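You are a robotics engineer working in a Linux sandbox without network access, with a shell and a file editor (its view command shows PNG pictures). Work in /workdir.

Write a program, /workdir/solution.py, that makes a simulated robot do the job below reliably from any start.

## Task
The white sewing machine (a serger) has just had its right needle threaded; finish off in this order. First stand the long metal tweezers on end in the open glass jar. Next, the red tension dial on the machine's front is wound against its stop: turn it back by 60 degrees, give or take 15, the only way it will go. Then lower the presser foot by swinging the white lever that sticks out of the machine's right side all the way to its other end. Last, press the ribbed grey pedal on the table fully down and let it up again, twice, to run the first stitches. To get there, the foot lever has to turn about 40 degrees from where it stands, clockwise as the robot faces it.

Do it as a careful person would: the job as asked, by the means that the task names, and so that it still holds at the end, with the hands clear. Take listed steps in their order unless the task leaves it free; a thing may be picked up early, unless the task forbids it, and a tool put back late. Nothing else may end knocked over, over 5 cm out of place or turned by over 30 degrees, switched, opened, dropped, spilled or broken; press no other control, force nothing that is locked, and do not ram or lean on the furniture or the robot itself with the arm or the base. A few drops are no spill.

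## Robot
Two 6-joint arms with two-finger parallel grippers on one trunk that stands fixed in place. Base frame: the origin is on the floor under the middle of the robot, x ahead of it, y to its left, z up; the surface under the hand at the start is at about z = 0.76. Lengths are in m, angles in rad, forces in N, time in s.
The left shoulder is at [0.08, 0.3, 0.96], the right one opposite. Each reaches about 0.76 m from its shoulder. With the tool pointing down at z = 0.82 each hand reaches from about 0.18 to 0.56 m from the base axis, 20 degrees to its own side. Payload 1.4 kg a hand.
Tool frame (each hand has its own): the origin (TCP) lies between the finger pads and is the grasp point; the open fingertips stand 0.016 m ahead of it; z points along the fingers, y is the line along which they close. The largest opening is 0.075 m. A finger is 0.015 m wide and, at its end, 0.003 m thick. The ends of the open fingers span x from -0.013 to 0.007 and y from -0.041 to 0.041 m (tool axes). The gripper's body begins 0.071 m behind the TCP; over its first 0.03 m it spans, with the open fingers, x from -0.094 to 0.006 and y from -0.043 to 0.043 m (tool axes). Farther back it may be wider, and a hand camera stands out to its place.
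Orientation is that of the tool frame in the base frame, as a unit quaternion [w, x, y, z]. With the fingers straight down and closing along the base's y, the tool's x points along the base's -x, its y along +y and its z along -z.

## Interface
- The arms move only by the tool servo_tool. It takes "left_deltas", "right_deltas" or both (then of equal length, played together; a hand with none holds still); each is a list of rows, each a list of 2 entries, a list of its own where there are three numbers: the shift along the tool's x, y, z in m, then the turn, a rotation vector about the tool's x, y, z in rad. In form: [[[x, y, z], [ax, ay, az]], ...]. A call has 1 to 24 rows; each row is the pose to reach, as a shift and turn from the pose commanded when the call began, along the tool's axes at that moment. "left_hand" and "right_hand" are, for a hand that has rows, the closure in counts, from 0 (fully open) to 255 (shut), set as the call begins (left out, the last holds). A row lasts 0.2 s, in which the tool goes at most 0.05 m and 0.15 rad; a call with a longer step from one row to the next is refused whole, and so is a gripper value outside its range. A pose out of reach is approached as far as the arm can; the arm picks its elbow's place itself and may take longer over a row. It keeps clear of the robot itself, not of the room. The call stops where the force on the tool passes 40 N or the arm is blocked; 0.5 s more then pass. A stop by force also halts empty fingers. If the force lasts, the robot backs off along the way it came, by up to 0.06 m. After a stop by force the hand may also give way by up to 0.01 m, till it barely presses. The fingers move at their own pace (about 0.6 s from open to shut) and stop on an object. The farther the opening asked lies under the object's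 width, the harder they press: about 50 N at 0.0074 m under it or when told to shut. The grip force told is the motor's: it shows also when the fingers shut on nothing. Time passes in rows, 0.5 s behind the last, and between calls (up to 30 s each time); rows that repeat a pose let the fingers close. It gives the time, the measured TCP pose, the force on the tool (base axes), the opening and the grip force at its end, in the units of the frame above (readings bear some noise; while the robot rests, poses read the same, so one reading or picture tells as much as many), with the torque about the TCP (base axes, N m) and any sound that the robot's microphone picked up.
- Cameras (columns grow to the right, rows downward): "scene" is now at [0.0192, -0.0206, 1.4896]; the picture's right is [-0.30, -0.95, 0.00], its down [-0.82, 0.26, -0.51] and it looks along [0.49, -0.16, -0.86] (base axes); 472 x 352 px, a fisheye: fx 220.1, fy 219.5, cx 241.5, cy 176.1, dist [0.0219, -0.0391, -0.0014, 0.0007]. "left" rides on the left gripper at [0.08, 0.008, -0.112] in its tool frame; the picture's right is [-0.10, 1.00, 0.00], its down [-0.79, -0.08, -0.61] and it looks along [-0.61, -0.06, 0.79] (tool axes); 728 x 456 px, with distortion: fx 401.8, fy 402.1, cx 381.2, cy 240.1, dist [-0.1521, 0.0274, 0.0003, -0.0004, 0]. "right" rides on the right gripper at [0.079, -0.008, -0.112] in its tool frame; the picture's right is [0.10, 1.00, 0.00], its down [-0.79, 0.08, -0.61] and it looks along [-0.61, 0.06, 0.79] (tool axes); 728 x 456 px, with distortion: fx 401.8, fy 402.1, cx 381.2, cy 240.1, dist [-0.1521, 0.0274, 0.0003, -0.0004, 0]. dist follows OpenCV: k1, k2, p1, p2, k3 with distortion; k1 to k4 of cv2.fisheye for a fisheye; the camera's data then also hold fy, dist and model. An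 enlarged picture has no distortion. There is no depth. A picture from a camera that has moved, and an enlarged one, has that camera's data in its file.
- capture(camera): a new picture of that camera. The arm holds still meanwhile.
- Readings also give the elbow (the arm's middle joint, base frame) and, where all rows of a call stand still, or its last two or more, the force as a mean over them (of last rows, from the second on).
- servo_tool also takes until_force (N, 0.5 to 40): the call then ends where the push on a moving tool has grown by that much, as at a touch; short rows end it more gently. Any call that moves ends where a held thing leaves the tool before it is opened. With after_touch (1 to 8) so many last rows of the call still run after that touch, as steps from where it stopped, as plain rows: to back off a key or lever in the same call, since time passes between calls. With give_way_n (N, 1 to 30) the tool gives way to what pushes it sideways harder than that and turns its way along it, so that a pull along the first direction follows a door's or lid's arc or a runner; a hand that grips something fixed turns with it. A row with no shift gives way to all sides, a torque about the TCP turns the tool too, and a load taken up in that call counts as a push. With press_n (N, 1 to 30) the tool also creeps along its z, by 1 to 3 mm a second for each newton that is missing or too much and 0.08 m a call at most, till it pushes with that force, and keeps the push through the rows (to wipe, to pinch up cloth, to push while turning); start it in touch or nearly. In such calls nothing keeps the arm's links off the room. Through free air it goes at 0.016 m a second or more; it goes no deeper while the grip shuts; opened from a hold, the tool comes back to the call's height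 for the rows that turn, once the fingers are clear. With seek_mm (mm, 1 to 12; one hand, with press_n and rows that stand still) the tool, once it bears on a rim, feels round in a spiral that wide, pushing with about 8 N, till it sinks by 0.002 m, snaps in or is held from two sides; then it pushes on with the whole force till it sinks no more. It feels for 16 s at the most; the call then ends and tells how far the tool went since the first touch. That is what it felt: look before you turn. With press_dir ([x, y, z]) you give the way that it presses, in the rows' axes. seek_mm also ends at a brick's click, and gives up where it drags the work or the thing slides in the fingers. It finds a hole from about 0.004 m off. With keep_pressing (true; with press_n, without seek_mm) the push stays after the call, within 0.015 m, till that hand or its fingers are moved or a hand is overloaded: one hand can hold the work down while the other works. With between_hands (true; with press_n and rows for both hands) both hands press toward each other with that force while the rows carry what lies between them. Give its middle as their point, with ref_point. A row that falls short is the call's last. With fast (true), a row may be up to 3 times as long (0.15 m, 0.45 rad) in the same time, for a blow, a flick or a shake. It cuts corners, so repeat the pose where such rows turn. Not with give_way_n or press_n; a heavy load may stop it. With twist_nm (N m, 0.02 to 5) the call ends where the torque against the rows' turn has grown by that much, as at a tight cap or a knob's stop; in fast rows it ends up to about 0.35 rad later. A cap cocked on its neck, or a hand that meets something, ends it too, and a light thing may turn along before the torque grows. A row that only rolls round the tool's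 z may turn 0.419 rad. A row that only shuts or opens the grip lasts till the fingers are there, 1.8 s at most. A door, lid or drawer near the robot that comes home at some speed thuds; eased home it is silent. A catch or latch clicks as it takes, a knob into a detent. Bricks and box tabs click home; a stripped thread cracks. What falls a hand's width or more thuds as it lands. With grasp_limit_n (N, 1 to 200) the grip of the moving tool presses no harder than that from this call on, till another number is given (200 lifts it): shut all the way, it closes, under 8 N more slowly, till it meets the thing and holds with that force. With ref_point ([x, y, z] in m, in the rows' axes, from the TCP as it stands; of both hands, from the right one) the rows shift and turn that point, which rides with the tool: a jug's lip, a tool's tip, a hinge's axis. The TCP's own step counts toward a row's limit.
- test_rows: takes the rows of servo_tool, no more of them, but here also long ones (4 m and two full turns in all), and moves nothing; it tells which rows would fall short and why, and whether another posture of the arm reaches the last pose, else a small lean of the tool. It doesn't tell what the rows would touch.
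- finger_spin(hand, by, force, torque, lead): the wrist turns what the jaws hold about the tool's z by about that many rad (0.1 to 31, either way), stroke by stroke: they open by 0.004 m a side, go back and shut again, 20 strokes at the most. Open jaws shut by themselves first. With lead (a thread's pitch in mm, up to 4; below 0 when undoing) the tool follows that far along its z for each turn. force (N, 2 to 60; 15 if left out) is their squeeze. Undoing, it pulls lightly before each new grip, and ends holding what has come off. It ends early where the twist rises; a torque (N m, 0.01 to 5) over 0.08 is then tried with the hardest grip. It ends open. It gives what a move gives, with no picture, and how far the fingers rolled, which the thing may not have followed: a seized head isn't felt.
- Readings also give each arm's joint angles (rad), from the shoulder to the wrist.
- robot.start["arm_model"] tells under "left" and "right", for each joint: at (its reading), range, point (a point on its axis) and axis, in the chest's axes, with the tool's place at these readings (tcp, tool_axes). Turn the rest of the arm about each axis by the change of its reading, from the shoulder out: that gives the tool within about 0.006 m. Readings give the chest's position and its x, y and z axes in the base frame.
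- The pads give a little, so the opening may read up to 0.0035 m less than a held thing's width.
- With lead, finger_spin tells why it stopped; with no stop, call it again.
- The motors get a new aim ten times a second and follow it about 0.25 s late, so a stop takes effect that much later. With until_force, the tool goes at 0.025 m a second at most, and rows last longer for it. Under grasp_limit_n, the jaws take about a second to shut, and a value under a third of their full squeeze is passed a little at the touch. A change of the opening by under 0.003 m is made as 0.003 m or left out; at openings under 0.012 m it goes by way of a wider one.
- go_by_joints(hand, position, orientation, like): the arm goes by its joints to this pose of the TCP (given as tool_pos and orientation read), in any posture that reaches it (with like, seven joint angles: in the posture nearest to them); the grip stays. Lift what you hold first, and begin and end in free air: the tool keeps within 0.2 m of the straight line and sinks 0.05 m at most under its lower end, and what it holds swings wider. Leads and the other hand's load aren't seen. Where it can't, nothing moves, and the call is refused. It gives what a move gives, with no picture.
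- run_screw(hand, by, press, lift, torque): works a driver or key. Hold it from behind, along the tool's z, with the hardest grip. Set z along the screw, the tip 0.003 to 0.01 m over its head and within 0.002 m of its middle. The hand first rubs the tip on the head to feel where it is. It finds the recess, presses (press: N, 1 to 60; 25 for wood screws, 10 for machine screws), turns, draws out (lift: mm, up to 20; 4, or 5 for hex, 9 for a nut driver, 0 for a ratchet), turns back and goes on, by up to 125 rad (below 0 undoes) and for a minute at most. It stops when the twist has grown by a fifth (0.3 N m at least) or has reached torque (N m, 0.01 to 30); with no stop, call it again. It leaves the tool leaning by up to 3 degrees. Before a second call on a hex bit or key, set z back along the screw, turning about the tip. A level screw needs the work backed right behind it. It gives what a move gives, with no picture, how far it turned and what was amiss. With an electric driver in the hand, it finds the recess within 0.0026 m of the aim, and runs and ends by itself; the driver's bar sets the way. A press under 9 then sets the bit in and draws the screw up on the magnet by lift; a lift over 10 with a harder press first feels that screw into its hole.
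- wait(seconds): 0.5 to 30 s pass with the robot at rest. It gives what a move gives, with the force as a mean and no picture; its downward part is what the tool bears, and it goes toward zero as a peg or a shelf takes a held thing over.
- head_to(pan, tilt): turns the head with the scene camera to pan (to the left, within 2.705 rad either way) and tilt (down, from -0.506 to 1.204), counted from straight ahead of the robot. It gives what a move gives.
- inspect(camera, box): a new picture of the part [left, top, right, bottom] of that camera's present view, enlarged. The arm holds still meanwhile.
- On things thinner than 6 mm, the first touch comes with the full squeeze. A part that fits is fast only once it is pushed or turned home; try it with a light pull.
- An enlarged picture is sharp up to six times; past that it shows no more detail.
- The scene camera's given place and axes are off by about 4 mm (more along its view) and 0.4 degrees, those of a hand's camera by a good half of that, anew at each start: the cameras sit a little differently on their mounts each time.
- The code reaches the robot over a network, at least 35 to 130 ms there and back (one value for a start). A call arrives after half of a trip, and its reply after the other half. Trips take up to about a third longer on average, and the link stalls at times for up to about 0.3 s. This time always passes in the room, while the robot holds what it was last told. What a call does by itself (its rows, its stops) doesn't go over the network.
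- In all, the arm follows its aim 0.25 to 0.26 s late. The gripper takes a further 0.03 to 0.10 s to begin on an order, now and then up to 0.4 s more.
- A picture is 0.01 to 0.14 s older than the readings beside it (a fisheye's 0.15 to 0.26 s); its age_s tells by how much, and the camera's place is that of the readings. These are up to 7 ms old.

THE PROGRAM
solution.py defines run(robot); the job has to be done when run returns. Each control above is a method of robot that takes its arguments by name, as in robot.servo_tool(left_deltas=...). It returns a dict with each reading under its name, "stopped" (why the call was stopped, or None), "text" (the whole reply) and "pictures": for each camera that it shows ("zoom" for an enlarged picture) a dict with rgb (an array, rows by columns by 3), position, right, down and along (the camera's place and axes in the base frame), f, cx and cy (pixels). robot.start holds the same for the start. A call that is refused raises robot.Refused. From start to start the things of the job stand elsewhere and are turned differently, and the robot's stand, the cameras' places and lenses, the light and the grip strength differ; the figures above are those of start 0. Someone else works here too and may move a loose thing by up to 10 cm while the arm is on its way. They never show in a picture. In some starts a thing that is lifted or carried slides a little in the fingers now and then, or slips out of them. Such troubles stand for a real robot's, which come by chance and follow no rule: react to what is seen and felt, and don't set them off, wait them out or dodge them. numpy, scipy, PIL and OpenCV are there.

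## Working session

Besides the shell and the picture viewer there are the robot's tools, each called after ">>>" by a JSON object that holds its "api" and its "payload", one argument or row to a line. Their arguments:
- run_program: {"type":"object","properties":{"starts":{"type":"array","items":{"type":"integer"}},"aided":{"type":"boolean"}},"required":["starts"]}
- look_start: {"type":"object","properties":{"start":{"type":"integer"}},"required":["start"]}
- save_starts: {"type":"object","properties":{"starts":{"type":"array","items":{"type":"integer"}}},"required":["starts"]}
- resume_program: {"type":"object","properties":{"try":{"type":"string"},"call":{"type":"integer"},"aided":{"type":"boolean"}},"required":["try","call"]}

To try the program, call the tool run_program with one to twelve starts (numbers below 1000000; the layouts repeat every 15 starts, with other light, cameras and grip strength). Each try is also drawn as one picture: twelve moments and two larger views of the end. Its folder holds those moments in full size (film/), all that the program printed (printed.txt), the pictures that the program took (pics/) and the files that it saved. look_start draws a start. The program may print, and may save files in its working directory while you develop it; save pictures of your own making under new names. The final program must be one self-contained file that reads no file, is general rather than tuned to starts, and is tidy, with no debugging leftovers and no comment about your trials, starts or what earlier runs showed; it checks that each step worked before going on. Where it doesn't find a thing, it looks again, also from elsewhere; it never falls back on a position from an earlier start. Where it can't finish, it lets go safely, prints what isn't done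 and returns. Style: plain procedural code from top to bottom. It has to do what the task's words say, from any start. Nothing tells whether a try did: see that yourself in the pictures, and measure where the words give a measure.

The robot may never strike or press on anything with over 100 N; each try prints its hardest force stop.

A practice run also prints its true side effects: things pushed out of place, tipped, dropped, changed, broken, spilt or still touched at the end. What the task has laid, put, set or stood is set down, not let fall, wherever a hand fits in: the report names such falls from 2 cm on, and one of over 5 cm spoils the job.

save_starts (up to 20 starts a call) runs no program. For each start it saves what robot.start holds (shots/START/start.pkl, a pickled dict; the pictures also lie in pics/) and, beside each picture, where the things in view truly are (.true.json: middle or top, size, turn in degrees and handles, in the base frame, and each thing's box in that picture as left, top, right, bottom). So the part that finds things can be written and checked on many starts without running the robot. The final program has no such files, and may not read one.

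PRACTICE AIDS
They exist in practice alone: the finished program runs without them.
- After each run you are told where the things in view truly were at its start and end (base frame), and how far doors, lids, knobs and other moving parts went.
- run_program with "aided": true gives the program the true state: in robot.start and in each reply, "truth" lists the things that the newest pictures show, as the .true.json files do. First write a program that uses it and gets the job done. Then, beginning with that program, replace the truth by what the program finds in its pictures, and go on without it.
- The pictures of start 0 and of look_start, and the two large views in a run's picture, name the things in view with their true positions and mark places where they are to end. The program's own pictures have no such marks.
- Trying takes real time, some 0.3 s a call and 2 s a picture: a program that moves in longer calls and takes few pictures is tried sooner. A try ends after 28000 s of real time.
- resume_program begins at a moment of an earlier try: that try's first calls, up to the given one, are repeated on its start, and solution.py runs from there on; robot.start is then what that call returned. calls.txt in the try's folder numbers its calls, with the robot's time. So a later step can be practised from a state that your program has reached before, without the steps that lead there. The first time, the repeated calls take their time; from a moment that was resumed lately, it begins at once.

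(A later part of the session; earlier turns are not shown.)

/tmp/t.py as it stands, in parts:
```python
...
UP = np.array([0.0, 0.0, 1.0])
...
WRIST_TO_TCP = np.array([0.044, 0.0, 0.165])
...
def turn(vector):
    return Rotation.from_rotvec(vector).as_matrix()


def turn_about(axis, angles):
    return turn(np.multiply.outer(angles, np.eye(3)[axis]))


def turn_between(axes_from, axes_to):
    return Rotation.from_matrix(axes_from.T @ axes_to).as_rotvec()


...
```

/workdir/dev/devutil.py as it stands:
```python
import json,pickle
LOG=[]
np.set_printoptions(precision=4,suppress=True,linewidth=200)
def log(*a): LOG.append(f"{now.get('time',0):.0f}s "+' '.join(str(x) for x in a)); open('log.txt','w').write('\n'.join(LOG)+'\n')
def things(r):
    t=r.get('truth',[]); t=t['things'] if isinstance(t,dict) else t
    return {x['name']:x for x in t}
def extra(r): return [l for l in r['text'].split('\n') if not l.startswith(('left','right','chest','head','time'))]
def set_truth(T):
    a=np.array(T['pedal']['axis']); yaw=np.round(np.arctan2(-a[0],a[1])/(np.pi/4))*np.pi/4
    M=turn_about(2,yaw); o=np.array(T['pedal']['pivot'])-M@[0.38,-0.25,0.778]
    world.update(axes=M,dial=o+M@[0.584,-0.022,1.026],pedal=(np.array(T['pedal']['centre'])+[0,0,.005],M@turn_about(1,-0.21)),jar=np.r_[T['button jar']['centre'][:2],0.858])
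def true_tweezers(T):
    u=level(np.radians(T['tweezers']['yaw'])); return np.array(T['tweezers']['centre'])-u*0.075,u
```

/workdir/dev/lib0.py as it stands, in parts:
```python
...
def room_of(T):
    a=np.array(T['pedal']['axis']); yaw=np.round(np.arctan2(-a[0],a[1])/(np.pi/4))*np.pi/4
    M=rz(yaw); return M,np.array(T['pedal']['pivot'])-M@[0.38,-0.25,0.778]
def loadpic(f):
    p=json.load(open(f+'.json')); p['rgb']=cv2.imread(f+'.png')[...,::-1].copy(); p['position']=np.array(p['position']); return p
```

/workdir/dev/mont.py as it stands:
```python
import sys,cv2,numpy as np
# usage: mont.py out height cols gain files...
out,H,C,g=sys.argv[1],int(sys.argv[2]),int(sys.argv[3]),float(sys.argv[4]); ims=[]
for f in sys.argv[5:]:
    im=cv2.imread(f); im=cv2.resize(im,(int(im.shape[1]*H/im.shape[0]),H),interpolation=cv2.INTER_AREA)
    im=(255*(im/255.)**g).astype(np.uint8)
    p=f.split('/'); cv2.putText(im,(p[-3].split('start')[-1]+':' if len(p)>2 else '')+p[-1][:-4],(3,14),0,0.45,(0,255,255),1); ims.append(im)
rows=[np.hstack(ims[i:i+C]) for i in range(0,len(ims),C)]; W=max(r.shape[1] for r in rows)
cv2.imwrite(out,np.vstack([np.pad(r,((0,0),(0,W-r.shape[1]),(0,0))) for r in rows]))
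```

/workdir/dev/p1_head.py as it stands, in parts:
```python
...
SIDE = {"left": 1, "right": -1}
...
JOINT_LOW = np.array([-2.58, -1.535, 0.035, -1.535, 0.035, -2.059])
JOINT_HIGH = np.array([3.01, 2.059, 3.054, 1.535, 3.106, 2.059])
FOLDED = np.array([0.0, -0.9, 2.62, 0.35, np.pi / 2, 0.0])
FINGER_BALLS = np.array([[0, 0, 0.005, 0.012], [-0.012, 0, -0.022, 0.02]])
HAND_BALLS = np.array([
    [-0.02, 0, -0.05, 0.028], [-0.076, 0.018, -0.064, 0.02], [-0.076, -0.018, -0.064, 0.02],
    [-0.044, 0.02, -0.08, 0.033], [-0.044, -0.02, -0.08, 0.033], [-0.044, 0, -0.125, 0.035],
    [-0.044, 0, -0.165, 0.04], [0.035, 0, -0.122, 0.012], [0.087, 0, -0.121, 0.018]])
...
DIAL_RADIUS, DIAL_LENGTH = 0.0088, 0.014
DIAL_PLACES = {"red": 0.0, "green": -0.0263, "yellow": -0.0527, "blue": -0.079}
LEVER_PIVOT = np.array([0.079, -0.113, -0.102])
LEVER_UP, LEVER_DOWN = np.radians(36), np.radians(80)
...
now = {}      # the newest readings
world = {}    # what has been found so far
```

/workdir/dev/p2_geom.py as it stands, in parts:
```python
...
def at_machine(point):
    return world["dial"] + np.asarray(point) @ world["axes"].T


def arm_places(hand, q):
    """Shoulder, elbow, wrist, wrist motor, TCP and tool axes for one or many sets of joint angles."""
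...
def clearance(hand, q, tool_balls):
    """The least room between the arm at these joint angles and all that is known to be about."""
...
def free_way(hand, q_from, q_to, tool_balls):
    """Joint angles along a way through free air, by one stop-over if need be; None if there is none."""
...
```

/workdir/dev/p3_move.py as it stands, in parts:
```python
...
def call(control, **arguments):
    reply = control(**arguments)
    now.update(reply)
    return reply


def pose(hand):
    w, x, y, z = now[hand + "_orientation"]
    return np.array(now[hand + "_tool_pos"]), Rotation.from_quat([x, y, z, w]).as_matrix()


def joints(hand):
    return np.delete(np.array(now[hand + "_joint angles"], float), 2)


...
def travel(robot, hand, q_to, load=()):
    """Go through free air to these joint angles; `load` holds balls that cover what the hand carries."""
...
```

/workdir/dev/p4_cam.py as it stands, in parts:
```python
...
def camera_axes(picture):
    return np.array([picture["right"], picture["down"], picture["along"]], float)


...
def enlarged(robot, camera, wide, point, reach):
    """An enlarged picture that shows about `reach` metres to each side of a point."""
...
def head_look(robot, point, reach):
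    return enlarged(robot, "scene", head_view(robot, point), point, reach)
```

```bash
cd /workdir/dev && cat >> devutil.py <<'E'
def fold(robot):
    rows={}
    for hand in SIDE:
        p,R=pose(hand); rows[hand+'_deltas']=[[(R.T@(np.array([0.29-p[0],0,0.09])*k/6)).tolist(),[0,0,0]] for k in range(1,7)]
    call(robot.servo_tool,**rows)
    for hand in SIDE:
        p,R=arm_places(hand,FOLDED)[4:]; q=Rotation.from_matrix(R).as_quat()
        call(robot.go_by_joints,hand=hand,position=p.tolist(),orientation=[q[3],*q[:3]],like=np.insert(FOLDED,2,0).tolist())
E
cat > e5.py <<'E'
def run(robot):
    now.update(robot.start); T=things(robot.start); set_truth(T)
    cam={}
    for h in SIDE:
        p,R=pose(h); pic=robot.start['pictures'][h]; cam[h]=(R.T@(pic['position']-p),camera_axes(pic)@R)
    fold(robot)
    tgt=at_machine([0.007,-0.04,0])
    head_look(robot,tgt,0.2); head_look(robot,tgt,0.13)
    rng=np.random.default_rng(2); D=[]
    B=np.vstack([FINGER_BALLS,HAND_BALLS])
    for h in ('right','left'):
        Q=rng.uniform(JOINT_LOW+.2,JOINT_HIGH-.2,(300000,6)); Q[:,0]=rng.uniform(-1.7,1.3,len(Q)); Q[:,2]=rng.uniform(.8,2.7,len(Q))
        p,R=arm_places(h,Q)[4:]
        c=p+R@cam[h][0]; ray=np.einsum('ij,nkj,nk->ni',cam[h][1],R,tgt-c); d=np.linalg.norm(ray,axis=1)
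        loc=(c-tgt)@world['axes']
        ok=(ray[:,2]>0)&(abs(ray[:,0]/ray[:,2])<.5)&(ray[:,1]/ray[:,2]>-.4)&(ray[:,1]/ray[:,2]<-.2)&(d<.5)&(-loc[:,0]>.65*d)&(loc[:,2]>-.05)
        Q=[q for q in Q[ok] if clearance(h,q,B)>0.055]; log(h,ok.sum(),len(Q))
        if len(Q)<5: continue
        Q=np.array(Q); ch=[0]
        for k in range(11 if h=='right' else 5): ch.append(np.argmax(np.min(np.linalg.norm(Q[:,None]-Q[ch],axis=-1),axis=1)))
        ch=list(ch)
        while ch:
            i=min(ch,key=lambda i:np.abs(Q[i]-joints(h)).sum()); ch.remove(i); q=Q[i]
            if free_way(h,joints(h),q,B) is None: continue
            travel(robot,h,q); call(robot.wait,seconds=0.5); w=call(robot.capture,camera=h)['pictures'][h]
            z=enlarged(robot,h,w,tgt,0.1)
            D.append(dict(hand=h,pose=pose(h),q=joints(h),wide=w,zoom=z,cam=cam[h]))
        travel(robot,h,FOLDED)
    pickle.dump((D,world),open('V.pkl','wb'))
E
cat > build.sh <<'E'
cd /workdir/dev; cat p1_head.py p2_geom.py p3_move.py p4_cam.py p5_plan.py devutil.py $1 > ../solution.py
E
sh build.sh e5.py
```

```text
(no output)
```

>>> {"api": "run_program", "payload": {
  "starts": [0,7,13],
  "aided": true
}}

```text
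start 0: the program ran to its end; ended at 118 s after 92 calls; force stops 0; side effects: none; picture: runs/009_start0/film.png
truly, at the start (base frame, m): tweezers middle [0.293, -0.105, 0.764], turned 79.0 degrees; button jar middle [0.255, 0.153, 0.809], turned -68.0 degrees; foot lever middle [0.662, -0.158, 0.951], turned to 36.0 degrees (shut -8.0, open 36.0); pedal middle [0.442, -0.25, 0.797], turned to -0.0 degrees (shut 0.0, open 12.0); foot control middle [0.442, -0.25, 0.769], turned -90.0 degrees; woven swatch middle [0.44, 0.369, 0.761], its own corners [[0.374, 0.409, 0.761], [0.38, 0.324, 0.761], [0.505, 0.33, 0.761], [0.499, 0.414, 0.761]], 100% lying open; serger plug middle [0.435, -0.435, 0.801], turned -90.0 degrees; woven swatch middle [0.445, 0.484, 0.761], its own corners [[0.386, 0.533, 0.761], [0.379, 0.449, 0.761], [0.503, 0.435, 0.761], [0.51, 0.519, 0.761]], 100% lying open; pin dish middle [0.595, 0.322, 0.771], turned -90.0 degrees; tweezer leg middle [0.297, -0.114, 0.764], turned to -0.0 degrees (shut 0.0, open 5.0); serger cord middle [0.644, -0.31, 0.792]; front cover middle [0.517, -0.08, 0.786], turned to 90.0 degrees (shut 0.0, open 90.0); lint brush middle [0.571, 0.469, 0.765], turned -85.0 degrees; needle pack middle [0.635, 0.4, 0.763], turned -96.0 degrees; foot control cord middle [0.667, -0.238, 0.788]; thread cone middle [0.662, -0.429, 0.84], turned -20.0 degrees
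truly, at the end (base frame, m): tweezers middle [0.293, -0.105, 0.764], turned 79.0 degrees; button jar middle [0.255, 0.153, 0.809], turned -68.0 degrees; red tension dial middle [0.591, -0.022, 1.026], turned to -60.0 degrees (shut -60.0, open 60.0); foot lever middle [0.662, -0.158, 0.951], turned to 36.0 degrees (shut -8.0, open 36.0); pedal middle [0.442, -0.25, 0.797], turned to -0.0 degrees (shut 0.0, open 12.0); foot control middle [0.442, -0.25, 0.769], turned -90.0 degrees; tweezer leg middle [0.297, -0.114, 0.764], turned to -0.0 degrees (shut 0.0, open 5.0); woven swatch middle [0.44, 0.369, 0.761], its own corners [[0.374, 0.409, 0.761], [0.38, 0.324, 0.761], [0.505, 0.33, 0.761], [0.499, 0.414, 0.761]], 100% lying open; blue tension dial middle [0.591, -0.101, 1.026], turned to -0.0 degrees (shut -60.0, open 60.0); woven swatch middle [0.445, 0.484, 0.761], its own corners [[0.386, 0.533, 0.761], [0.379, 0.449, 0.761], [0.503, 0.435, 0.761], [0.51, 0.519, 0.761]], 100% lying open; needle air button middle [0.596, 0.11, 0.983], slid to -0.0 (shut 0.0, open 0.003); front cover middle [0.517, -0.08, 0.786], turned to 90.0 degrees (shut 0.0, open 90.0); yellow tension dial middle [0.591, -0.075, 1.026], turned to -0.0 degrees (shut -60.0, open 60.0); green tension dial middle [0.591, -0.048, 1.026], turned to -0.0 degrees (shut -60.0, open 60.0); pin dish middle [0.595, 0.322, 0.771], turned -90.0 degrees; serger cord middle [0.644, -0.31, 0.792]
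truly, parts that move: foot lever turns from -8 (shut) to 36 (open) degrees: 36 at the start, 36 to 36 on the way, 36 at the end; pedal turns from 0 (shut) to 12 (open) degrees: -0 at the start, -0 to -0 on the way, -0 at the end; tweezer leg turns from 0 (shut) to 5 (open) degrees: -0 at the start, -0 to -0 on the way, -0 at the end; front cover turns from 0 (shut) to 90 (open) degrees: 90 at the start, 90 to 90 on the way, 90 at the end; looper air button slides from 0 (shut) to 2 (open) mm: -0 at the start, -0 to -0 on the way, -0 at the end; needle bar slides from 0 (shut) to 25 (open) mm: 0 at the start, 0 to 0 on the way, 0 at the end; red tension dial turns from -60 (shut) to 60 (open) degrees: -60 at the start, -60 to -60 on the way, -60 at the end; blue tension dial turns from -60 (shut) to 60 (open) degrees: -0 at the start, -0 to -0 on the way, -0 at the end

start 7: the program ran to its end; ended at 116 s after 90 calls; force stops 0; side effects: none; picture: runs/009_start7/film.png
truly, at the start (base frame, m): tweezers middle [0.269, -0.26, 0.764], turned 133.0 degrees; button jar middle [0.245, -0.032, 0.809], turned 2.0 degrees; foot lever middle [0.662, -0.208, 0.951], turned to 36.0 degrees (shut -8.0, open 36.0); pedal middle [0.442, -0.3, 0.797], turned to -0.0 degrees (shut 0.0, open 12.0); foot control middle [0.442, -0.3, 0.769], turned -90.0 degrees; woven swatch middle [0.44, 0.319, 0.761], its own corners [[0.374, 0.359, 0.761], [0.38, 0.274, 0.761], [0.505, 0.28, 0.761], [0.499, 0.364, 0.761]], 100% lying open; tweezer leg middle [0.278, -0.262, 0.764], turned to -0.0 degrees (shut 0.0, open 5.0); woven swatch middle [0.445, 0.434, 0.761], its own corners [[0.386, 0.483, 0.761], [0.379, 0.399, 0.761], [0.503, 0.385, 0.761], [0.51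, 0.469, 0.761]], 100% lying open; serger plug middle [0.435, -0.485, 0.801], turned -90.0 degrees; front cover middle [0.517, -0.13, 0.786], turned to 90.0 degrees (shut 0.0, open 90.0); pin dish middle [0.595, 0.272, 0.771], turned -90.0 degrees; lint brush middle [0.571, 0.419, 0.765], turned -85.0 degrees; needle pack middle [0.635, 0.35, 0.763], turned -96.0 degrees; serger cord middle [0.644, -0.36, 0.792]; jersey swatch middle [0.44, 0.544, 0.76], its own corners [[0.375, 0.585, 0.76], [0.379, 0.5, 0.76], [0.504, 0.504, 0.76], [0.5, 0.588, 0.76]], 100% lying open; threading lever middle [0.596, -0.1, 0.823], turned to -0.0 degrees (shut 0.0, open 80.0)
truly, at the end (base frame, m): button jar middle [0.245, -0.032, 0.809], turned 2.0 degrees; red tension dial middle [0.591, -0.072, 1.026], turned to -60.0 degrees (shut -60.0, open 60.0); foot lever middle [0.662, -0.208, 0.951], turned to 36.0 degrees (shut -8.0, open 36.0); pedal middle [0.442, -0.3, 0.797], turned to -0.0 degrees (shut 0.0, open 12.0); foot control middle [0.442, -0.3, 0.769], turned -90.0 degrees; woven swatch middle [0.44, 0.319, 0.761], its own corners [[0.374, 0.359, 0.761], [0.38, 0.274, 0.761], [0.505, 0.28, 0.761], [0.499, 0.364, 0.761]], 100% lying open; woven swatch middle [0.445, 0.434, 0.761], its own corners [[0.386, 0.483, 0.761], [0.379, 0.399, 0.761], [0.503, 0.385, 0.761], [0.51, 0.469, 0.761]], 100% lying open; blue tension dial middle [0.591, -0.151, 1.026], turned to -0.0 degrees (shut -60.0, open 60.0); front cover middle [0.517, -0.13, 0.786], turned to 90.0 degrees (shut 0.0, open 90.0); yellow tension dial middle [0.591, -0.125, 1.026], turned to -0.0 degrees (shut -60.0, open 60.0); green tension dial middle [0.591, -0.098, 1.026], turned to -0.0 degrees (shut -60.0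, open 60.0); pin dish middle [0.595, 0.272, 0.771], turned -90.0 degrees; lint brush middle [0.571, 0.419, 0.765], turned -85.0 degrees; looper air button middle [0.614, -0.135, 0.86], slid to -0.0 (shut 0.0, open 0.002); needle air button middle [0.596, 0.06, 0.983], slid to -0.0 (shut 0.0, open 0.003); threading lever middle [0.596, -0.1, 0.823], turned to -0.0 degrees (shut 0.0, open 80.0)
truly, parts that move: foot lever turns from -8 (shut) to 36 (open) degrees: 36 at the start, 36 to 36 on the way, 36 at the end; pedal turns from 0 (shut) to 12 (open) degrees: -0 at the start, -0 to -0 on the way, -0 at the end; tweezer leg turns from 0 (shut) to 5 (open) degrees: -0 at the start, -0 to -0 on the way, -0 at the end; front cover turns from 0 (shut) to 90 (open) degrees: 90 at the start, 90 to 90 on the way, 90 at the end; threading lever turns from 0 (shut) to 80 (open) degrees: -0 at the start, -0 to -0 on the way, -0 at the end; red tension dial turns from -60 (shut) to 60 (open) degrees: -60 at the start, -60 to -60 on the way, -60 at the end; blue tension dial turns from -60 (shut) to 60 (open) degrees: -0 at the start, -0 to -0 on the way, -0 at the end; yellow tension dial turns from -60 (shut) to 60 (open) degrees: -0 at the start, -0 to -0 on the way, -0 at the end

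start 13: the program ran to its end; ended at 115 s after 93 calls; force stops 0; side effects: none; picture: runs/009_start13/film.png
truly, at the start (base frame, m): tweezers middle [0.42, 0.02, 0.764], turned 45.0 degrees; button jar middle [0.245, 0.196, 0.809], turned 107.0 degrees; pedal middle [0.525, 0.171, 0.797], turned to -0.0 degrees (shut 0.0, open 12.0); front cover middle [0.458, 0.344, 0.786], turned to 90.0 degrees (shut 0.0, open 90.0); threading lever middle [0.492, 0.421, 0.823], turned to -0.0 degrees (shut 0.0, open 80.0); looper fine-tuning knob middle [0.519, 0.469, 0.878], turned to -0.0 degrees (shut -90.0, open 50.0); foot control middle [0.525, 0.171, 0.769], turned -45.0 degrees; stitch length dial middle [0.604, 0.409, 0.89], turned to 0.0 degrees (shut -60.0, open 60.0); serger middle [0.564, 0.49, 1.005], turned -45.0 degrees; foot control cord middle [0.676, 0.339, 0.788]; tweezer leg middle [0.419, 0.01, 0.764], turned to -0.0 degrees (shut 0.0, open 5.0); serger cord middle [0.71, 0.272, 0.792]; serger plug middle [0.651, 0.035, 0.801], turned -45.0 degrees; cherry board top [0.754, 0.205, 0.782], turned -45.0 degrees; thread cone middle [0.806, 0.2, 0.84], turned 25.0 degrees; thread cone middle [0.795, 0.463, 0.849], turned 75.0 degrees
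truly, at the end (base frame, m): tweezers middle [0.42, 0.02, 0.764], turned 45.0 degrees; button jar middle [0.245, 0.196, 0.809], turned 107.0 degrees; red tension dial middle [0.469, 0.437, 1.026], turned to -60.0 degrees (shut -60.0, open 60.0); foot lever middle [0.615, 0.392, 0.951], turned to 36.0 degrees (shut -8.0, open 36.0); pedal middle [0.525, 0.171, 0.797], turned to -0.0 degrees (shut 0.0, open 12.0); green tension dial middle [0.487, 0.419, 1.026], turned to -0.0 degrees (shut -60.0, open 60.0); yellow tension dial middle [0.506, 0.4, 1.026], turned to -0.0 degrees (shut -60.0, open 60.0); blue tension dial middle [0.525, 0.381, 1.026], turned to -0.0 degrees (shut -60.0, open 60.0); needle air button middle [0.379, 0.535, 0.983], slid to -0.0 (shut 0.0, open 0.003); front cover middle [0.458, 0.344, 0.786], turned to 90.0 degrees (shut 0.0, open 90.0); needle bar middle [0.431, 0.519, 0.927], slid to 0.0 (shut 0.0, open 0.025); feed dog middle [0.427, 0.52, 0.869], slid to 0.0 (shut -0.003, open 0.003); presser foot middle [0.442, 0.532, 0.892], slid to 0.005 (shut -0.001, open 0.005); looper fine-tuning knob middle [0.519, 0.469, 0.878], turned to -0.0 degrees (shut -90.0, open 50.0); serger middle [0.564, 0.49, 1.005], turned -45.0 degrees; stitch length dial middle [0.604, 0.409, 0.89], turned to 0.0 degrees (shut -60.0, open 60.0)
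truly, parts that move: pedal turns from 0 (shut) to 12 (open) degrees: -0 at the start, -0 to -0 on the way, -0 at the end; front cover turns from 0 (shut) to 90 (open) degrees: 90 at the start, 90 to 90 on the way, 90 at the end; threading lever turns from 0 (shut) to 80 (open) degrees: -0 at the start, -0 to -0 on the way, -0 at the end; looper fine-tuning knob turns from -90 (shut) to 50 (open) degrees: -0 at the start, -0 to -0 on the way, -0 at the end; stitch length dial turns from -60 (shut) to 60 (open) degrees: 0 at the start, 0 to 0 on the way, 0 at the end; tweezer leg turns from 0 (shut) to 5 (open) degrees: -0 at the start, -0 to -0 on the way, -0 at the end; foot lever turns from -8 (shut) to 36 (open) degrees: 36 at the start, 36 to 36 on the way, 36 at the end; red tension dial turns from -60 (shut) to 60 (open) degrees: -60 at the start, -60 to -60 on the way, -60 at the end
```

```bash
cd /workdir && cat runs/009_start*/log.txt; python dev/mont.py /tmp/m1.png 230 8 0.7 $(ls runs/009_start0/pics/*_zoom.png | head -20) $(ls runs/009_start13/pics/*_zoom.png| head -12)
```

```text
9s right 792 579
74s left 516 460
10s right 200 139
75s left 821 523
9s right 940 751
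84s left 382 337
```

View /tmp/m1.png

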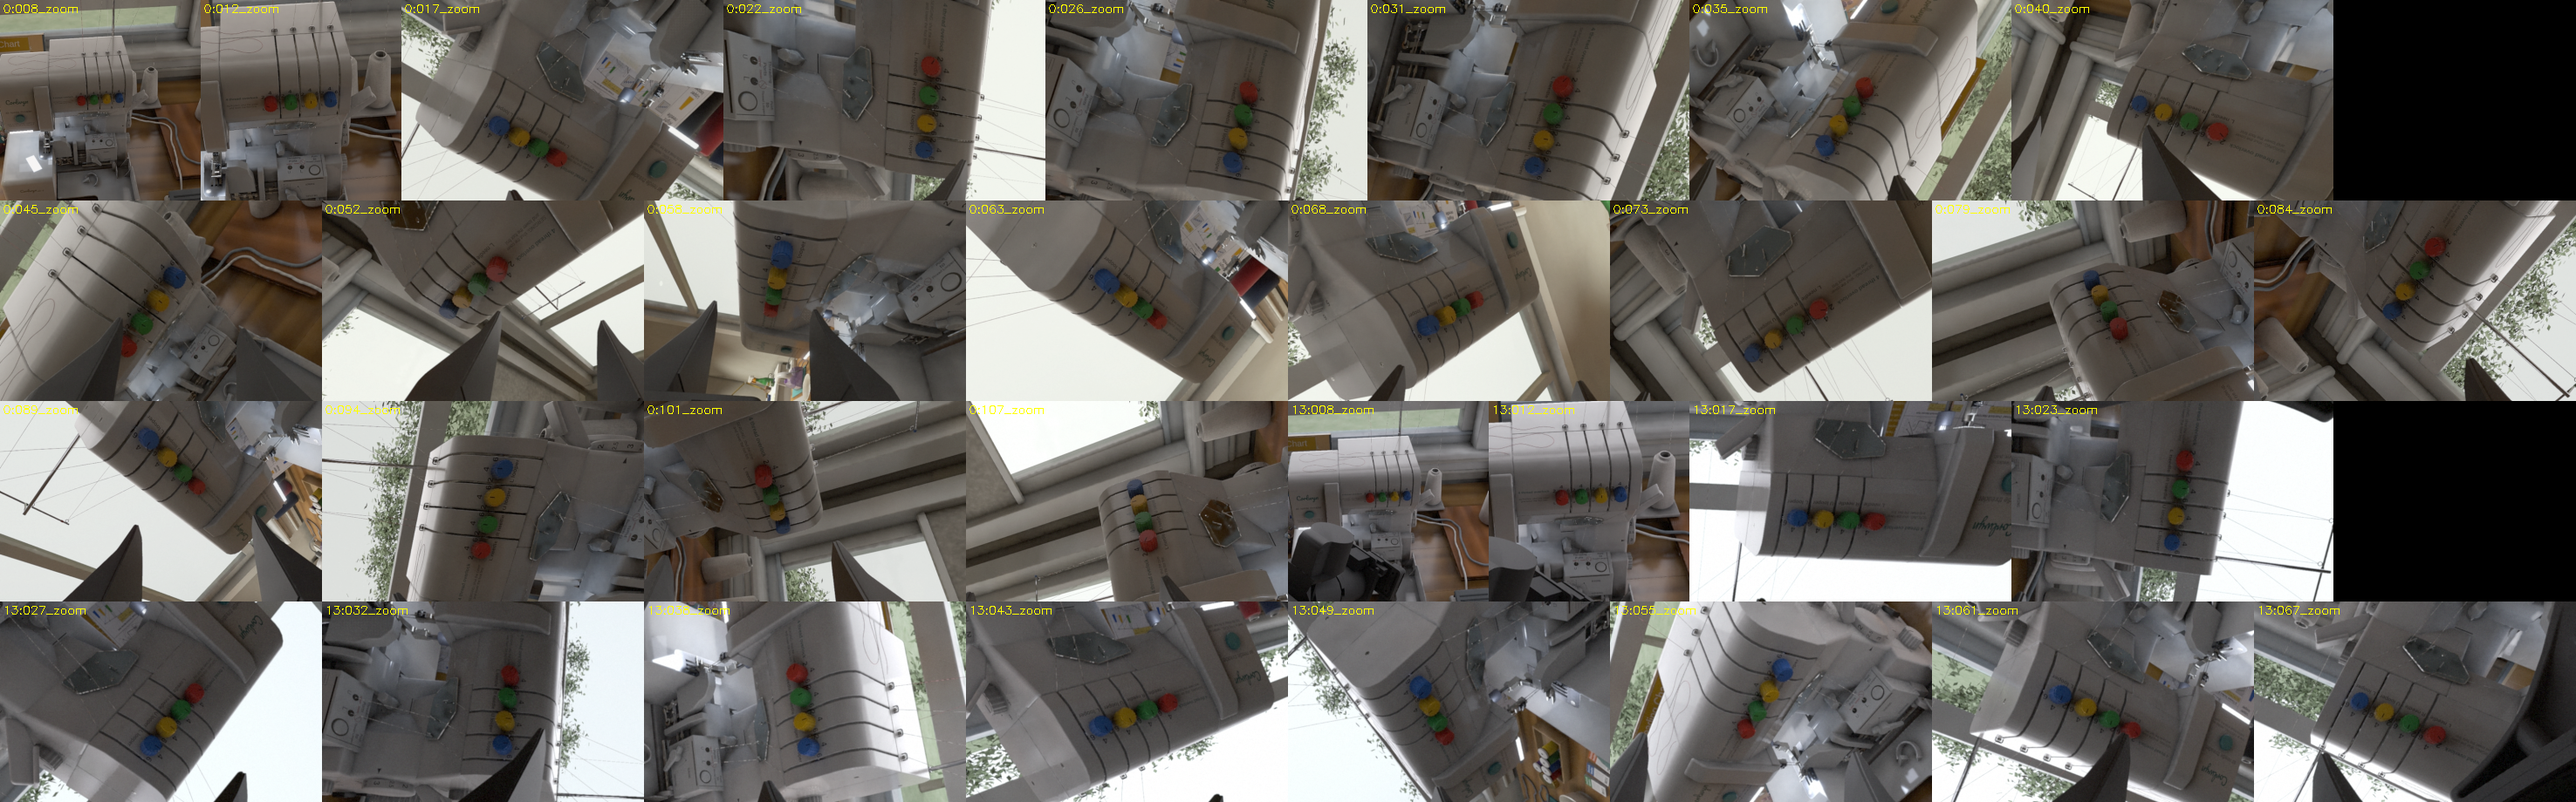

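```bash
cd /workdir/dev && cat > p6_see.py <<'E'


# ---------------------------------------------------------------- seeing

def colour_spots(picture, hue, spread, saturation):
    """Middle and radius, in pixels, of each roundish spot of a colour."""
    hsv = cv2.cvtColor(cv2.GaussianBlur(picture["rgb"], (0, 0), 1.2), cv2.COLOR_RGB2HSV).astype(int)
    mask = (abs((hsv[..., 0] - hue + 90) % 180 - 90) <= spread) & (hsv[..., 1] > saturation) & (hsv[..., 2] > 5)
    mask = cv2.morphologyEx(mask.astype(np.uint8), cv2.MORPH_OPEN, np.ones((5, 5)))
    spots = []
    for outline in cv2.findContours(mask, cv2.RETR_EXTERNAL, cv2.CHAIN_APPROX_NONE)[0]:
        hull = cv2.moments(cv2.convexHull(outline))
        radius = np.sqrt(hull["m00"] / np.pi)
        if radius > max(3, 0.6 * cv2.minEnclosingCircle(outline)[1]):
            spots.append([hull["m10"] / hull["m00"], hull["m01"] / hull["m00"], radius])
    return np.array(spots).reshape(-1, 3)


def see_dials(picture):
    """Pixels of the middles of the red, green, yellow and blue dial, or None if they aren't all in view."""
    reds, greens, yellows, blues = (colour_spots(picture, *colour) for colour in DIAL_COLOURS)
    best = (0.35, None)
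    for red in reds:
        for blue in blues:
            pitch = np.linalg.norm(blue[:2] - red[:2]) / 3
            row = [red]
            for spots, share in ((greens, 1 / 3), (yellows, 2 / 3)):
                gaps = np.linalg.norm(spots - (red + share * (blue - red)), axis=1)
                row += [spots[np.argmin(gaps)]] if len(spots) else []
            row = np.array(row + [blue])
            if len(row) == 4 and np.all((row[:, 2] > 0.25 * pitch) & (row[:, 2] < 0.55 * pitch)):
                misfit = np.abs(row - np.linspace(red, blue, 4)).max() / pitch
                best = min(best, (misfit, row[:, :2]), key=lambda choice: choice[0])
    return best[1]
E
cat > off.py <<'E'
# offline loader: exec the parts
import sys,json,pickle,glob; sys.path.insert(0,'/workdir/dev')
for f in sorted(glob.glob('/workdir/dev/p[0-9]*.py')): exec(compile(open(f).read(),f,'exec'))
from lib0 import loadpic, room_of
np.set_printoptions(precision=3,suppress=True,linewidth=200)
def start_truth(s): return {t['name']:t for t in json.load(open(f'/workdir/shots/{s%15}/pics/000_scene.true.json'))['things']}
def room(s): return room_of(start_truth(s))
def show(ims,out='/tmp/m1.png',H=300,C=6,g=0.7):
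    ims=[cv2.resize(i if i.ndim==3 else np.dstack([i]*3),(int(i.shape[1]*H/i.shape[0]),H),interpolation=cv2.INTER_AREA) for i in ims]
    rows=[np.hstack(ims[i:i+C]) for i in range(0,len(ims),C)]; W=max(r.shape[1] for r in rows)
    im=np.vstack([np.pad(r,((0,0),(0,W-r.shape[1]),(0,0))) for r in rows])
    cv2.imwrite(out,(255*(im[...,::-1]/255.)**g).astype(np.uint8))
E
python - <<'E'
import re
s=open('p1_head.py').read()
s=s.replace('''DIAL_PLACES = {"red": 0.0, "green": -0.0263, "yellow": -0.0527, "blue": -0.079}
''','''DIAL_MIDDLES = np.array([[DIAL_LENGTH / 2, -0.0263 * k, 0.0] for k in range(4)])
DIAL_COLOURS = [(1, 6, 150), (60, 24, 90), (21, 7, 160), (111, 12, 105)]    # hue, its spread, least saturation
''')
open('p1_head.py','w').write(s)
E
cat > /tmp/t2.py <<'E'
exec(open('/workdir/dev/off.py').read())
for s in (1,2,4,5,8,10,12,13):
    p=loadpic(f'/workdir/runs/005_start{s}/pics/009_zoom'); M,o=room(s); d=see_dials(p)
    if d is None: print(s,None); continue
    rays=np.c_[(d-[p['cx'],p['cy']])/p['f'],np.ones(4)]@camera_axes(p)
    P=p['position']+rays*((1.026-p['position'][2])/rays[:,2])[:,None]
    L=(P-o)@M; v=np.polyfit(L[:,1],L[:,0],1)[0]
    print(s,(L.mean(0)-[.591,-.0615,1.026])*1000,'yaw',np.degrees(v).round(2),'len',(np.linalg.norm(P[0]-P[3])*1000).round(1),np.diff(L[:,1])*1000)
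for s in (0,7,13):
    D,W=pickle.load(open(f'/workdir/runs/009_start{s}/V.pkl','rb'))
    print(s,[int(see_dials(d['zoom']) is not None) for d in D])
E
python /tmp/t2.py
```

```text
1 [3.087 4.007 0.   ] yaw 0.44 len 79.2 [-26.385 -26.312 -26.462]
2 [-0.011  4.403  0.   ] yaw -0.34 len 79.0 [-26.593 -25.414 -26.986]
4 [-4.404  2.352  0.   ] yaw 0.31 len 78.2 [-26.228 -25.489 -26.44 ]
5 [-5.843  1.801  0.   ] yaw 0.1 len 79.9 [-26.53  -26.854 -26.497]
8 [-15.913   0.302   0.   ] yaw 0.17 len 77.0 [-25.583 -25.616 -25.832]
10 [-5.403 -4.333  0.   ] yaw -0.37 len 79.2 [-26.541 -26.262 -26.428]
12 [-0.862 -0.178  0.   ] yaw -0.14 len 80.2 [-26.708 -26.481 -27.007]
13 [ 7.939 -5.741  0.   ] yaw -0.46 len 79.7 [-26.76  -26.384 -26.568]
0 [1, 1, 1, 1, 1, 1, 1, 0, 0, 1, 0, 1, 0, 1, 1, 1, 0, 0]
7 [1, 1, 0, 1, 1, 1, 1, 1, 1, 0, 1, 1, 0, 1, 1, 1, 1, 1]
13 [1, 1, 1, 1, 1, 1, 0, 1, 1, 1, 1, 0, 1, 1, 1, 1, 0, 1]
```

```bash
cd /workdir/dev && cat > /tmp/t3.py <<'E'
exec(open('/workdir/dev/off.py').read())
def model(hand,q,x):
    q=np.atleast_2d(q); s=SIDE[hand]
    sh,el,wr,mo,tcp,ax=arm_places(hand,q)
    com=tcp-ax@[0.04,0,0.11]
    yaw=turn_about(2,-s*q[:,0]); out=yaw[...,0]
    pitched=yaw@turn_about(1,q[:,1]+q[:,2]+q[:,3]); kn=tcp-ax@WRIST_TO_TCP
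    dq=np.zeros_like(q)+x[:6]
    dq[:,1]+=x[6]*np.sum((com+el-2*sh)*out,1)/0.5
    dq[:,2]+=x[7]*np.sum((com-el)*out,1)/0.35
    dq[:,3]+=x[8]*np.sum((com-wr)*out,1)/0.12
    dq[:,4]+=x[9]*np.sum(np.cross(com-kn,-UP)*(-s*pitched[...,0]),1)/0.06
    tcp,ax=arm_places(hand,q+dq)[4:]
    B=turn(x[13:16]); o=np.array([0.06,0.3*s,0.96])
    return (tcp-o)@B.T+o+x[10:13],B@ax
d2=np.radians(1)
PR=np.r_[np.array([1.5,1.5,1.5,4,3,3])*d2,np.array([.7,.7,.7,.5])*d2,.02,.015,.015,np.array([.7,1,1.])*d2,[.002]*3,[.25*d2]*3]
def fitD(D):
    q=np.array([d['q'] for d in D]); h=D[0]['hand']
    C=np.array([d['tw']['centre'] for d in D]); Pv=np.array([d['leg']['pivot'] for d in D]); A=np.array([d['leg']['axis'] for d in D])
    def res(x):
        p,R=model(h,q,x)
        return np.r_[((p+R@x[22:25]-C)/.001).ravel(),((p+R@x[25:28]-Pv)/.001).ravel(),((R@x[28:31]-A)/.008).ravel(),x[:22]/PR]
    return least_squares(res,np.zeros(31)).x,q,C,Pv
def fitV(V,M,o,hand):
    q=np.array([v['q'] for v in V]); P=o+([0.584,-0.022,1.026]+DIAL_MIDDLES)@M.T
    rays=np.array([np.c_[(v['px']-[v['zoom']['cx'],v['zoom']['cy']])/v['zoom']['f'],np.ones(4)]@camera_axes(v['zoom'])@v['pose'][1] for v in V]); rays/=np.linalg.norm(rays,axis=-1,keepdims=True)
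    cp=np.array([v['pose'][1].T@(v['zoom']['position']-v['pose'][0]) for v in V])
    def raw(x):
        p,R=model(hand,q,x)
        L=np.einsum('nji,nkj->nki',R,P-p[:,None])-(cp+x[16:19])[:,None]
        e=np.cross(L,rays@turn(x[19:22]).T); m=e.mean(1,keepdims=True)
        return m,e-m
    def res(x):
        m,e=raw(x); return np.r_[m.ravel()/.001,e.ravel()/.0003,x/PR]
    r=least_squares(res,np.zeros(22),loss='soft_l1',f_scale=2); return r.x,raw(r.x)
for s in (0,7,13):
    V,W=pickle.load(open(f'/workdir/runs/009_start{s}/V.pkl','rb')); M,o=room(s)
    for v in V: v['px']=see_dials(v['zoom'])
    if s<13:
        D=[d for d in pickle.load(open(f'/workdir/runs/008_start{s}/D.pkl','rb')) if d['tw'] and d['leg']]
        xt,q,C,Pv=fitD(D); print(s,'true',np.degrees(xt[:10]),xt[10:13]*1000,np.degrees(xt[13:16]),xt[22:28]*1000)
    for hand in SIDE:
        U=[v for v in V if v['px'] is not None and v['hand']==hand]
        x,(m,e)=fitV(U,M,o,hand); print(s,hand,len(U),np.degrees(x[:10]),x[10:13]*1000,np.degrees(x[13:16]),x[16:19]*1000,np.degrees(x[19:22]),'res',np.sqrt((m**2).sum(-1).mean())*1000,np.sqrt((e**2).sum(-1).mean())*1000)
        if s<13 and hand=='right':
            rng=np.random.default_rng(0)
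            for n in (0,2,3,4,5,6,8,len(U)):
                E=[]
                for k in range(6 if 0<n<len(U) else 1):
                    x=fitV([U[i] for i in rng.permutation(len(U))[:n]],M,o,hand)[0] if n else np.zeros(22)
                    p,R=model(hand,q,x); pt,Rt=model(hand,q,xt); E.append(np.linalg.norm(p-pt,axis=1))
                    ang=np.degrees(Rotation.from_matrix(R.transpose(0,2,1)@Rt).magnitude())
                E=np.array(E)*1000; print('   n',n,'rms',np.sqrt((E**2).mean(1)).round(1),'max',E.max().round(1),'ang',ang.mean().round(2),ang.max().round(2))
E
python /tmp/t3.py
```

```text
0 true [-0.737 -0.113  0.466  3.377 -3.155 -0.     0.479  0.185  0.493  0.752] [15.657 -1.169 -2.292] [-0.323 -0.98  -0.331] [ 43.019  -1.052  18.812 108.007  -1.767  21.201]
0 left 3 [-0.585 -0.476  0.252 -3.834  0.647 -0.826  0.004  0.058  0.027  0.289] [-19.997  -9.493  -3.14 ] [-0.088  0.08   0.257] [ 0.733 -1.628 -0.472] [ 0.135 -0.017  0.058] res 0.21151026237983273 0.31568709205755324
0 right 9 [-0.758 -0.841 -0.948  5.025 -3.106 -0.547  0.765 -0.002  0.878  0.423] [19.881 -0.749 -2.358] [-0.614  0.145 -0.33 ] [-1.6    0.784  3.68 ] [ 0.001  0.112 -0.032] res 1.4382388988947326 0.5404050440683011
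   n 0 rms [15.3] max 32.2 ang 4.33 5.31
   n 2 rms [13.3 10.4 11.6  9.9  6.2 11.9] max 17.6 ang 2.22 2.7
   n 3 rms [ 7.5 14.5 10.2  7.5  7.2  9.9] max 19.0 ang 0.98 1.9
   n 4 rms [10.9 11.4  7.1  9.5  8.9  7.8] max 15.4 ang 0.78 1.1
   n 5 rms [8.1 8.9 7.  5.7 6.8 8.2] max 12.8 ang 0.96 1.62
   n 6 rms [9.2 5.2 4.9 6.6 7.5 7. ] max 13.0 ang 1.04 1.66
   n 8 rms [6.9 5.8 6.7 4.5 4.5 7.2] max 12.5 ang 0.87 1.47
   n 9 rms [6.1] max 9.2 ang 0.92 1.49
7 true [ 0.01  -0.408  0.942  4.793  0.606  0.     0.405  0.275  0.472  0.407] [23.625  4.022 -4.96 ] [-0.321 -0.967  0.002] [ 46.794  -3.304  20.053 -18.073  -1.003  15.838]
7 left 5 [-0.157 -2.247  0.369  5.476  0.32  -1.682  0.806  0.484 -0.921  0.173] [ 11.597 -16.096  -7.176] [0.086 0.321 0.07 ] [0.364 0.987 2.506] [-0.142  0.053 -0.003] res 1.198668259469229 0.8922857493932188
7 right 10 [-0.027  0.362  1.926  4.716  0.223 -1.583  0.317 -0.241 -0.014  0.404] [25.983  2.049  9.018] [-0.753 -0.287 -0.013] [-1.477 -0.864  3.686] [-0.474  0.021  0.016] res 2.300731754992481 0.43885684103092865
   n 0 rms [20.3] max 36.5 ang 5.44 6.33
   n 2 rms [ 9.5  9.1  7.2  7.2 15.8  9.5] max 22.8 ang 3.29 3.93
   n 3 rms [4.2 4.5 5.2 8.4 9.7 6.5] max 12.9 ang 1.58 2.78
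   n 4 rms [6.3 7.3 9.1 6.3 6.8 3.7] max 13.9 ang 1.74 2.41
   n 5 rms [6.9 3.5 3.9 5.4 7.7 9. ] max 13.5 ang 3.24 4.61
   n 6 rms [5.4 4.  6.2 5.4 5.5 9.5] max 16.1 ang 2.56 3.85
   n 8 rms [5.8 4.5 5.3 6.  5.9 5.1] max 9.4 ang 2.22 3.04
   n 10 rms [5.6] max 8.3 ang 2.17 3.26
13 left 5 [-0.4   -0.187  0.458  0.646 -1.503 -1.309  0.071  0.144 -0.043  0.119] [3.281 0.301 2.573] [ 0.04  -0.016  0.177] [ 2.403 -1.329 -0.081] [0.118 0.105 0.057] res 0.2150141509332448 0.21729629017130278
13 right 10 [-0.101  0.147  0.665 -0.43  -1.188 -0.219  0.106  0.502 -0.036  0.288] [ 3.933 -2.796  1.935] [-0.34  -0.937 -0.048] [ 0.273 -0.489  0.772] [ 0.144 -0.107  0.016] res 1.6071519880750775 0.1884422918784201
```

```bash
cd /workdir/dev && sed -i '/^for s in (0,7,13):/,$d' /tmp/t3.py && cp /tmp/t3.py /workdir/dev/calib_dev.py && cat > /tmp/t4.py <<'E'
exec(open('/workdir/dev/calib_dev.py').read())
q0=np.array([0.003,0.463,1.627,1.04,1.576,-0.005])
for s in (0,7):
    D=[d for d in pickle.load(open(f'/workdir/runs/008_start{s}/D.pkl','rb')) if d['tw'] and d['leg']]
    xt,q,C,Pv=fitD(D); p,R=model('right',q0,xt); p0,R0=arm_places('right',q0)[4:]
    print(s,(p[0]-p0)*1000,np.degrees(R0@turn_between(R0,R[0])))
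    p,R=model('right',q,xt); A=np.array([d['leg']['axis'] for d in D])
    e=np.einsum('nji,nj->ni',R,C-p)-xt[22:25]; e2=np.einsum('nji,nj->ni',R,Pv-p)-xt[25:28]; ea=np.einsum('nji,nj->ni',R,A)
    print(np.c_[q,e*1000,e2*1000,np.degrees(ea[:,:2])].round(1)[np.argsort(q[:,5])])
for s in (0,7,13):
    V,W=pickle.load(open(f'/workdir/runs/009_start{s}/V.pkl','rb')); M,o=room(s)
    for v in V: v['px']=see_dials(v['zoom'])
    for hand in SIDE:
        U=[v for v in V if v['px'] is not None and v['hand']==hand]
        x,(m,e)=fitV(U,M,o,hand);  p,R=model(hand,q0,x); p0,R0=arm_places(hand,q0)[4:]
        print(s,hand,(p[0]-p0)*1000,np.degrees(R0@turn_between(R0,R[0])))
E
python /tmp/t4.py
```

```text
0 [-0.643  1.476  2.499] [ 2.87   3.299 -1.134]
[[ 1.1  0.6  1.7 -0.   2.5 -1.7 -0.7  0.3 -0.1 -0.3  0.6 -0.7  1.8 -0.2]
 [ 0.9  0.1  1.8  0.2  2.4 -1.4  1.6  0.1  2.   1.   0.7  1.9  2.5 -0.4]
 [ 0.4  0.5  1.5  1.   2.3 -1.  -0.3  0.4  0.1 -0.8  0.5 -0.1  2.4 -0.3]
 [ 0.4  0.2  1.7  0.6  1.7 -1.  -0.8  0.6  0.8 -0.3  0.8  0.6  2.5 -0.1]
 [ 0.3 -0.5  2.4 -0.1  1.2 -0.8  0.8 -0.9 -0.6  0.8 -0.4 -0.5  2.3 -0.2]
 [ 0.3 -0.5  2.4  0.3  0.8 -0.5 -0.7 -0.5 -1.8 -0.5 -0.9 -1.1  1.9 -0.3]
 [ 0.7 -0.1  2.2  0.3  2.3 -0.4 -0.6 -0.  -1.1 -0.6  0.3 -0.6  2.1  0.1]
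 [ 0.3  0.   2.4 -0.9  0.6 -0.4  0.2 -0.4  0.6 -0.1 -0.4  0.4  2.5 -0.7]
 [ 0.3 -0.3  2.2  0.2  1.6 -0.3 -1.3  1.1 -1.1 -1.3  0.8 -0.3  2.3 -0.4]
 [ 0.7 -0.3  2.2  0.6  2.5 -0.2  1.2 -0.4  1.4  1.3  0.   1.2  2.4 -0.2]
 [ 0.8 -0.3  1.7  1.1  1.2 -0.1  1.8 -0.3  1.7  1.9  0.1  2.7  2.9 -0.5]
 [ 0.7  0.2  1.5  0.5  0.5 -0.1  1.  -0.9  0.2  1.  -1.   0.3  2.4 -0.3]
 [ 0.3  0.2  1.6  0.5  1.1  0.  -0.7  0.3 -1.2 -0.6  0.6 -0.9  1.8 -0.5]
 [ 0.6 -0.4  2.3  0.1  1.4  0.2  1.7  0.7  2.4  2.1  0.6  2.3  2.6 -1. ]
 [ 0.1 -0.1  1.5  1.1  1.9  0.3 -1.4 -1.2 -1.2 -0.6 -1.6 -1.2  2.2  0. ]
 [ 0.7 -0.2  2.5 -0.3  2.   0.4  0.7  0.6  0.5  0.6  0.1 -0.1  1.9 -0.5]
 [ 0.5 -0.4  2.2  0.8  0.8  0.4 -2.4 -0.8 -2.  -2.6 -0.7 -2.3  2.  -0.3]
 [ 0.4 -0.5  2.1  0.6  2.2  0.5  0.5  0.7 -0.9 -0.1  1.  -0.8  2.4 -0.2]
 [ 0.7 -0.5  2.3  0.8  2.5  0.6 -1.9 -0.4 -1.1 -1.5 -0.5 -1.5  2.4 -0.2]
 [ 0.1 -0.1  2.3  0.   1.6  0.9 -0.5  0.3 -2.  -0.3 -0.8 -1.9  1.7 -0.3]
 [ 0.  -0.5  2.5  0.7  1.6  1.2  0.3 -0.2  0.4 -0.  -0.4  0.1  2.  -0.1]
 [ 0.3 -0.3  1.8  1.1  2.5  1.3  0.1  0.6 -1.3 -0.8  0.4 -1.2  2.  -0.4]
 [ 0.6 -0.1  1.9  1.   1.8  1.3  1.7 -0.6  1.1  1.3 -1.3  1.8  2.6 -0.2]
 [-0.   0.4  1.9  0.9  0.7  1.4 -0.2  0.1  0.4 -0.6  0.3 -0.5  2.  -0.1]
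 [ 0.4  0.5  1.8  1.   0.6  1.5  2.5  0.4  2.5  2.   0.3  3.   2.5 -0.7]
 [ 1.   1.1  1.1 -0.4  2.5  1.5 -1.  -0.3  0.3 -0.7  0.4  0.7  2.2 -0.6]
 [ 0.4  0.5  1.6  0.9  0.5  1.5  1.6 -1.   1.   1.6 -1.1  0.7  1.7  0.2]
 [ 0.6 -0.3  2.3  0.1  0.6  1.7 -1.1  0.7 -1.3 -0.8  1.1 -2.1  2.  -0.7]
 [-0.2  0.2  2.3  0.7  1.1  1.7  0.   0.1  0.5  0.7 -0.3  0.5  1.6 -0.1]
 [ 0.3  0.2  1.7  1.2  1.4  1.8 -2.2  0.7 -0.2 -1.6  0.6 -0.3  2.2 -0.5]]
7 [-1.046  1.881  1.235] [-0.943  4.923  0.014]
[[ 1.1  0.6  1.7 -0.   2.5 -1.7  0.3  0.4  0.4  0.5  0.8  0.9  3.8  0.3]
 [ 0.9  0.1  1.8  0.2  2.4 -1.4  0.5 -0.4  0.4  0.2 -0.9  1.2  2.9  1. ]
 [ 0.4  0.2  1.7  0.6  1.7 -1.  -1.7 -0.3 -0.8 -2.   0.5 -0.8  4.4 -0.1]
 [ 0.4  0.4  1.6  1.   2.4 -1.   0.4  0.5  0.4 -0.   0.1 -0.4  4.1  0.6]
 [ 0.3 -0.5  2.4 -0.1  1.2 -0.8  0.6 -0.3  0.7  1.  -1.2  0.3  4.2  1.1]
 [-0.3  0.6  1.5  1.2  1.3 -0.7 -1.1 -0.9  0.1 -0.5 -0.5 -0.7  3.9 -0.2]
 [ 0.4 -0.5  2.4  0.3  0.8 -0.6  0.4 -0.7 -0.7  0.2 -0.5 -1.   3.8  0.7]
 [ 0.7 -0.1  2.2  0.3  2.3 -0.4  0.7  0.9  0.2  1.1  1.1 -0.3  3.7 -0.5]
 [ 0.3  0.   2.4 -0.9  0.6 -0.4 -0.2  0.6  0.6  0.   0.3  0.5  4.1  1.1]
 [ 0.3 -0.3  2.2  0.2  1.6 -0.3 -0.   0.5  0.2 -0.4 -0.3 -0.2  3.8  0.5]
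 [ 0.7 -0.3  2.2  0.6  2.5 -0.2  0.7  0.1  1.   0.3  0.5  2.2  2.9  1.9]
 [ 0.7  0.2  1.5  0.5  0.6 -0.2  0.4 -0.5 -0.1  0.3  0.5  0.2  3.   0.7]
 [ 0.3  0.2  1.6  0.5  1.1  0.   1.1 -0.9 -0.6  0.8 -1.  -0.8  3.6  0.9]
 [ 0.1 -0.1  1.5  1.1  1.9  0.3 -1.2 -0.7 -1.1 -1.2 -1.  -1.5  3.9  0.4]
 [ 0.7 -0.2  2.6 -0.3  1.9  0.4  1.1  1.1 -0.   0.4  1.5 -0.1  4.  -0.1]
 [ 0.5 -0.4  2.2  0.8  0.8  0.4  0.6  0.5 -0.9  0.5  0.4 -0.8  3.7  0.4]
 [ 0.4 -0.6  2.1  0.6  2.2  0.5  0.6  1.7 -0.9 -0.   1.2 -0.4  3.7 -0.9]
 [ 0.8 -0.5  2.3  0.8  2.5  0.6 -0.3 -0.3 -1.1 -0.4 -0.7 -1.3  3.6  0.7]
 [ 0.1 -0.1  2.3  0.   1.6  0.9 -0.8 -0.3 -0.4 -0.9 -0.2 -0.1  4.   0.2]
 [ 1.   0.1  2.3 -0.5  1.7  1.  -0.5 -0.4  0.3  0.1  0.4 -0.1  4.2  0.9]
 [ 0.  -0.5  2.4  0.7  1.6  1.2  0.  -0.6  1.1 -0.  -0.2  0.3  4.   1.6]
 [ 0.3 -0.3  1.8  1.1  2.5  1.3 -0.6  0.2 -0.5  0.1  0.7 -1.1  3.7  0.6]
 [-0.7 -0.5  2.5  0.6  1.3  1.3 -0.9 -0.8  0.  -0.5 -1.5 -0.4  3.8  0.3]
 [ 0.5 -0.1  1.9  1.   1.8  1.3 -0.3 -0.   1.  -0.5 -0.6  1.6  3.5  1.1]
 [-0.   0.3  2.   0.9  0.7  1.4  0.4 -0.1  0.7  0.9  0.6  0.8  3.8  0.5]
 [ 0.4  0.5  1.8  1.   0.6  1.5 -0.3  0.4 -0.5 -0.5  0.5  0.4  3.4  0.7]
 [ 0.4  0.5  1.7  0.9  0.5  1.6  1.  -0.8  1.3  0.9 -1.4  2.4  3.1  0.7]
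 [ 0.6 -0.3  2.3  0.2  0.6  1.7 -0.2  0.2 -0.5 -0.1  0.3 -0.7  3.8  0.7]
 [-0.2  0.2  2.3  0.7  1.1  1.7  0.4 -0.1  0.5  0.6  0.   1.1  3.5  0.7]
 [ 0.3  0.2  1.7  1.2  1.3  1.8 -1.   1.  -0.8 -1.   0.6 -1.2  4.2  0.1]]
0 left [-5.022 -1.947 -4.177] [ 0.613 -3.924  0.05 ]
0 right [4.209 0.887 5.098] [ 2.532  4.055 -0.637]
7 left [-13.502 -12.472   1.562] [ 0.356  5.051 -1.461]
7 right [-3.484 -1.114  6.025] [-0.915  6.874  1.506]
13 left [-2.23   0.404  1.899] [-1.463  1.054 -0.735]
13 right [ 1.144 -0.872  2.23 ] [ 0.846 -0.108  0.082]
```

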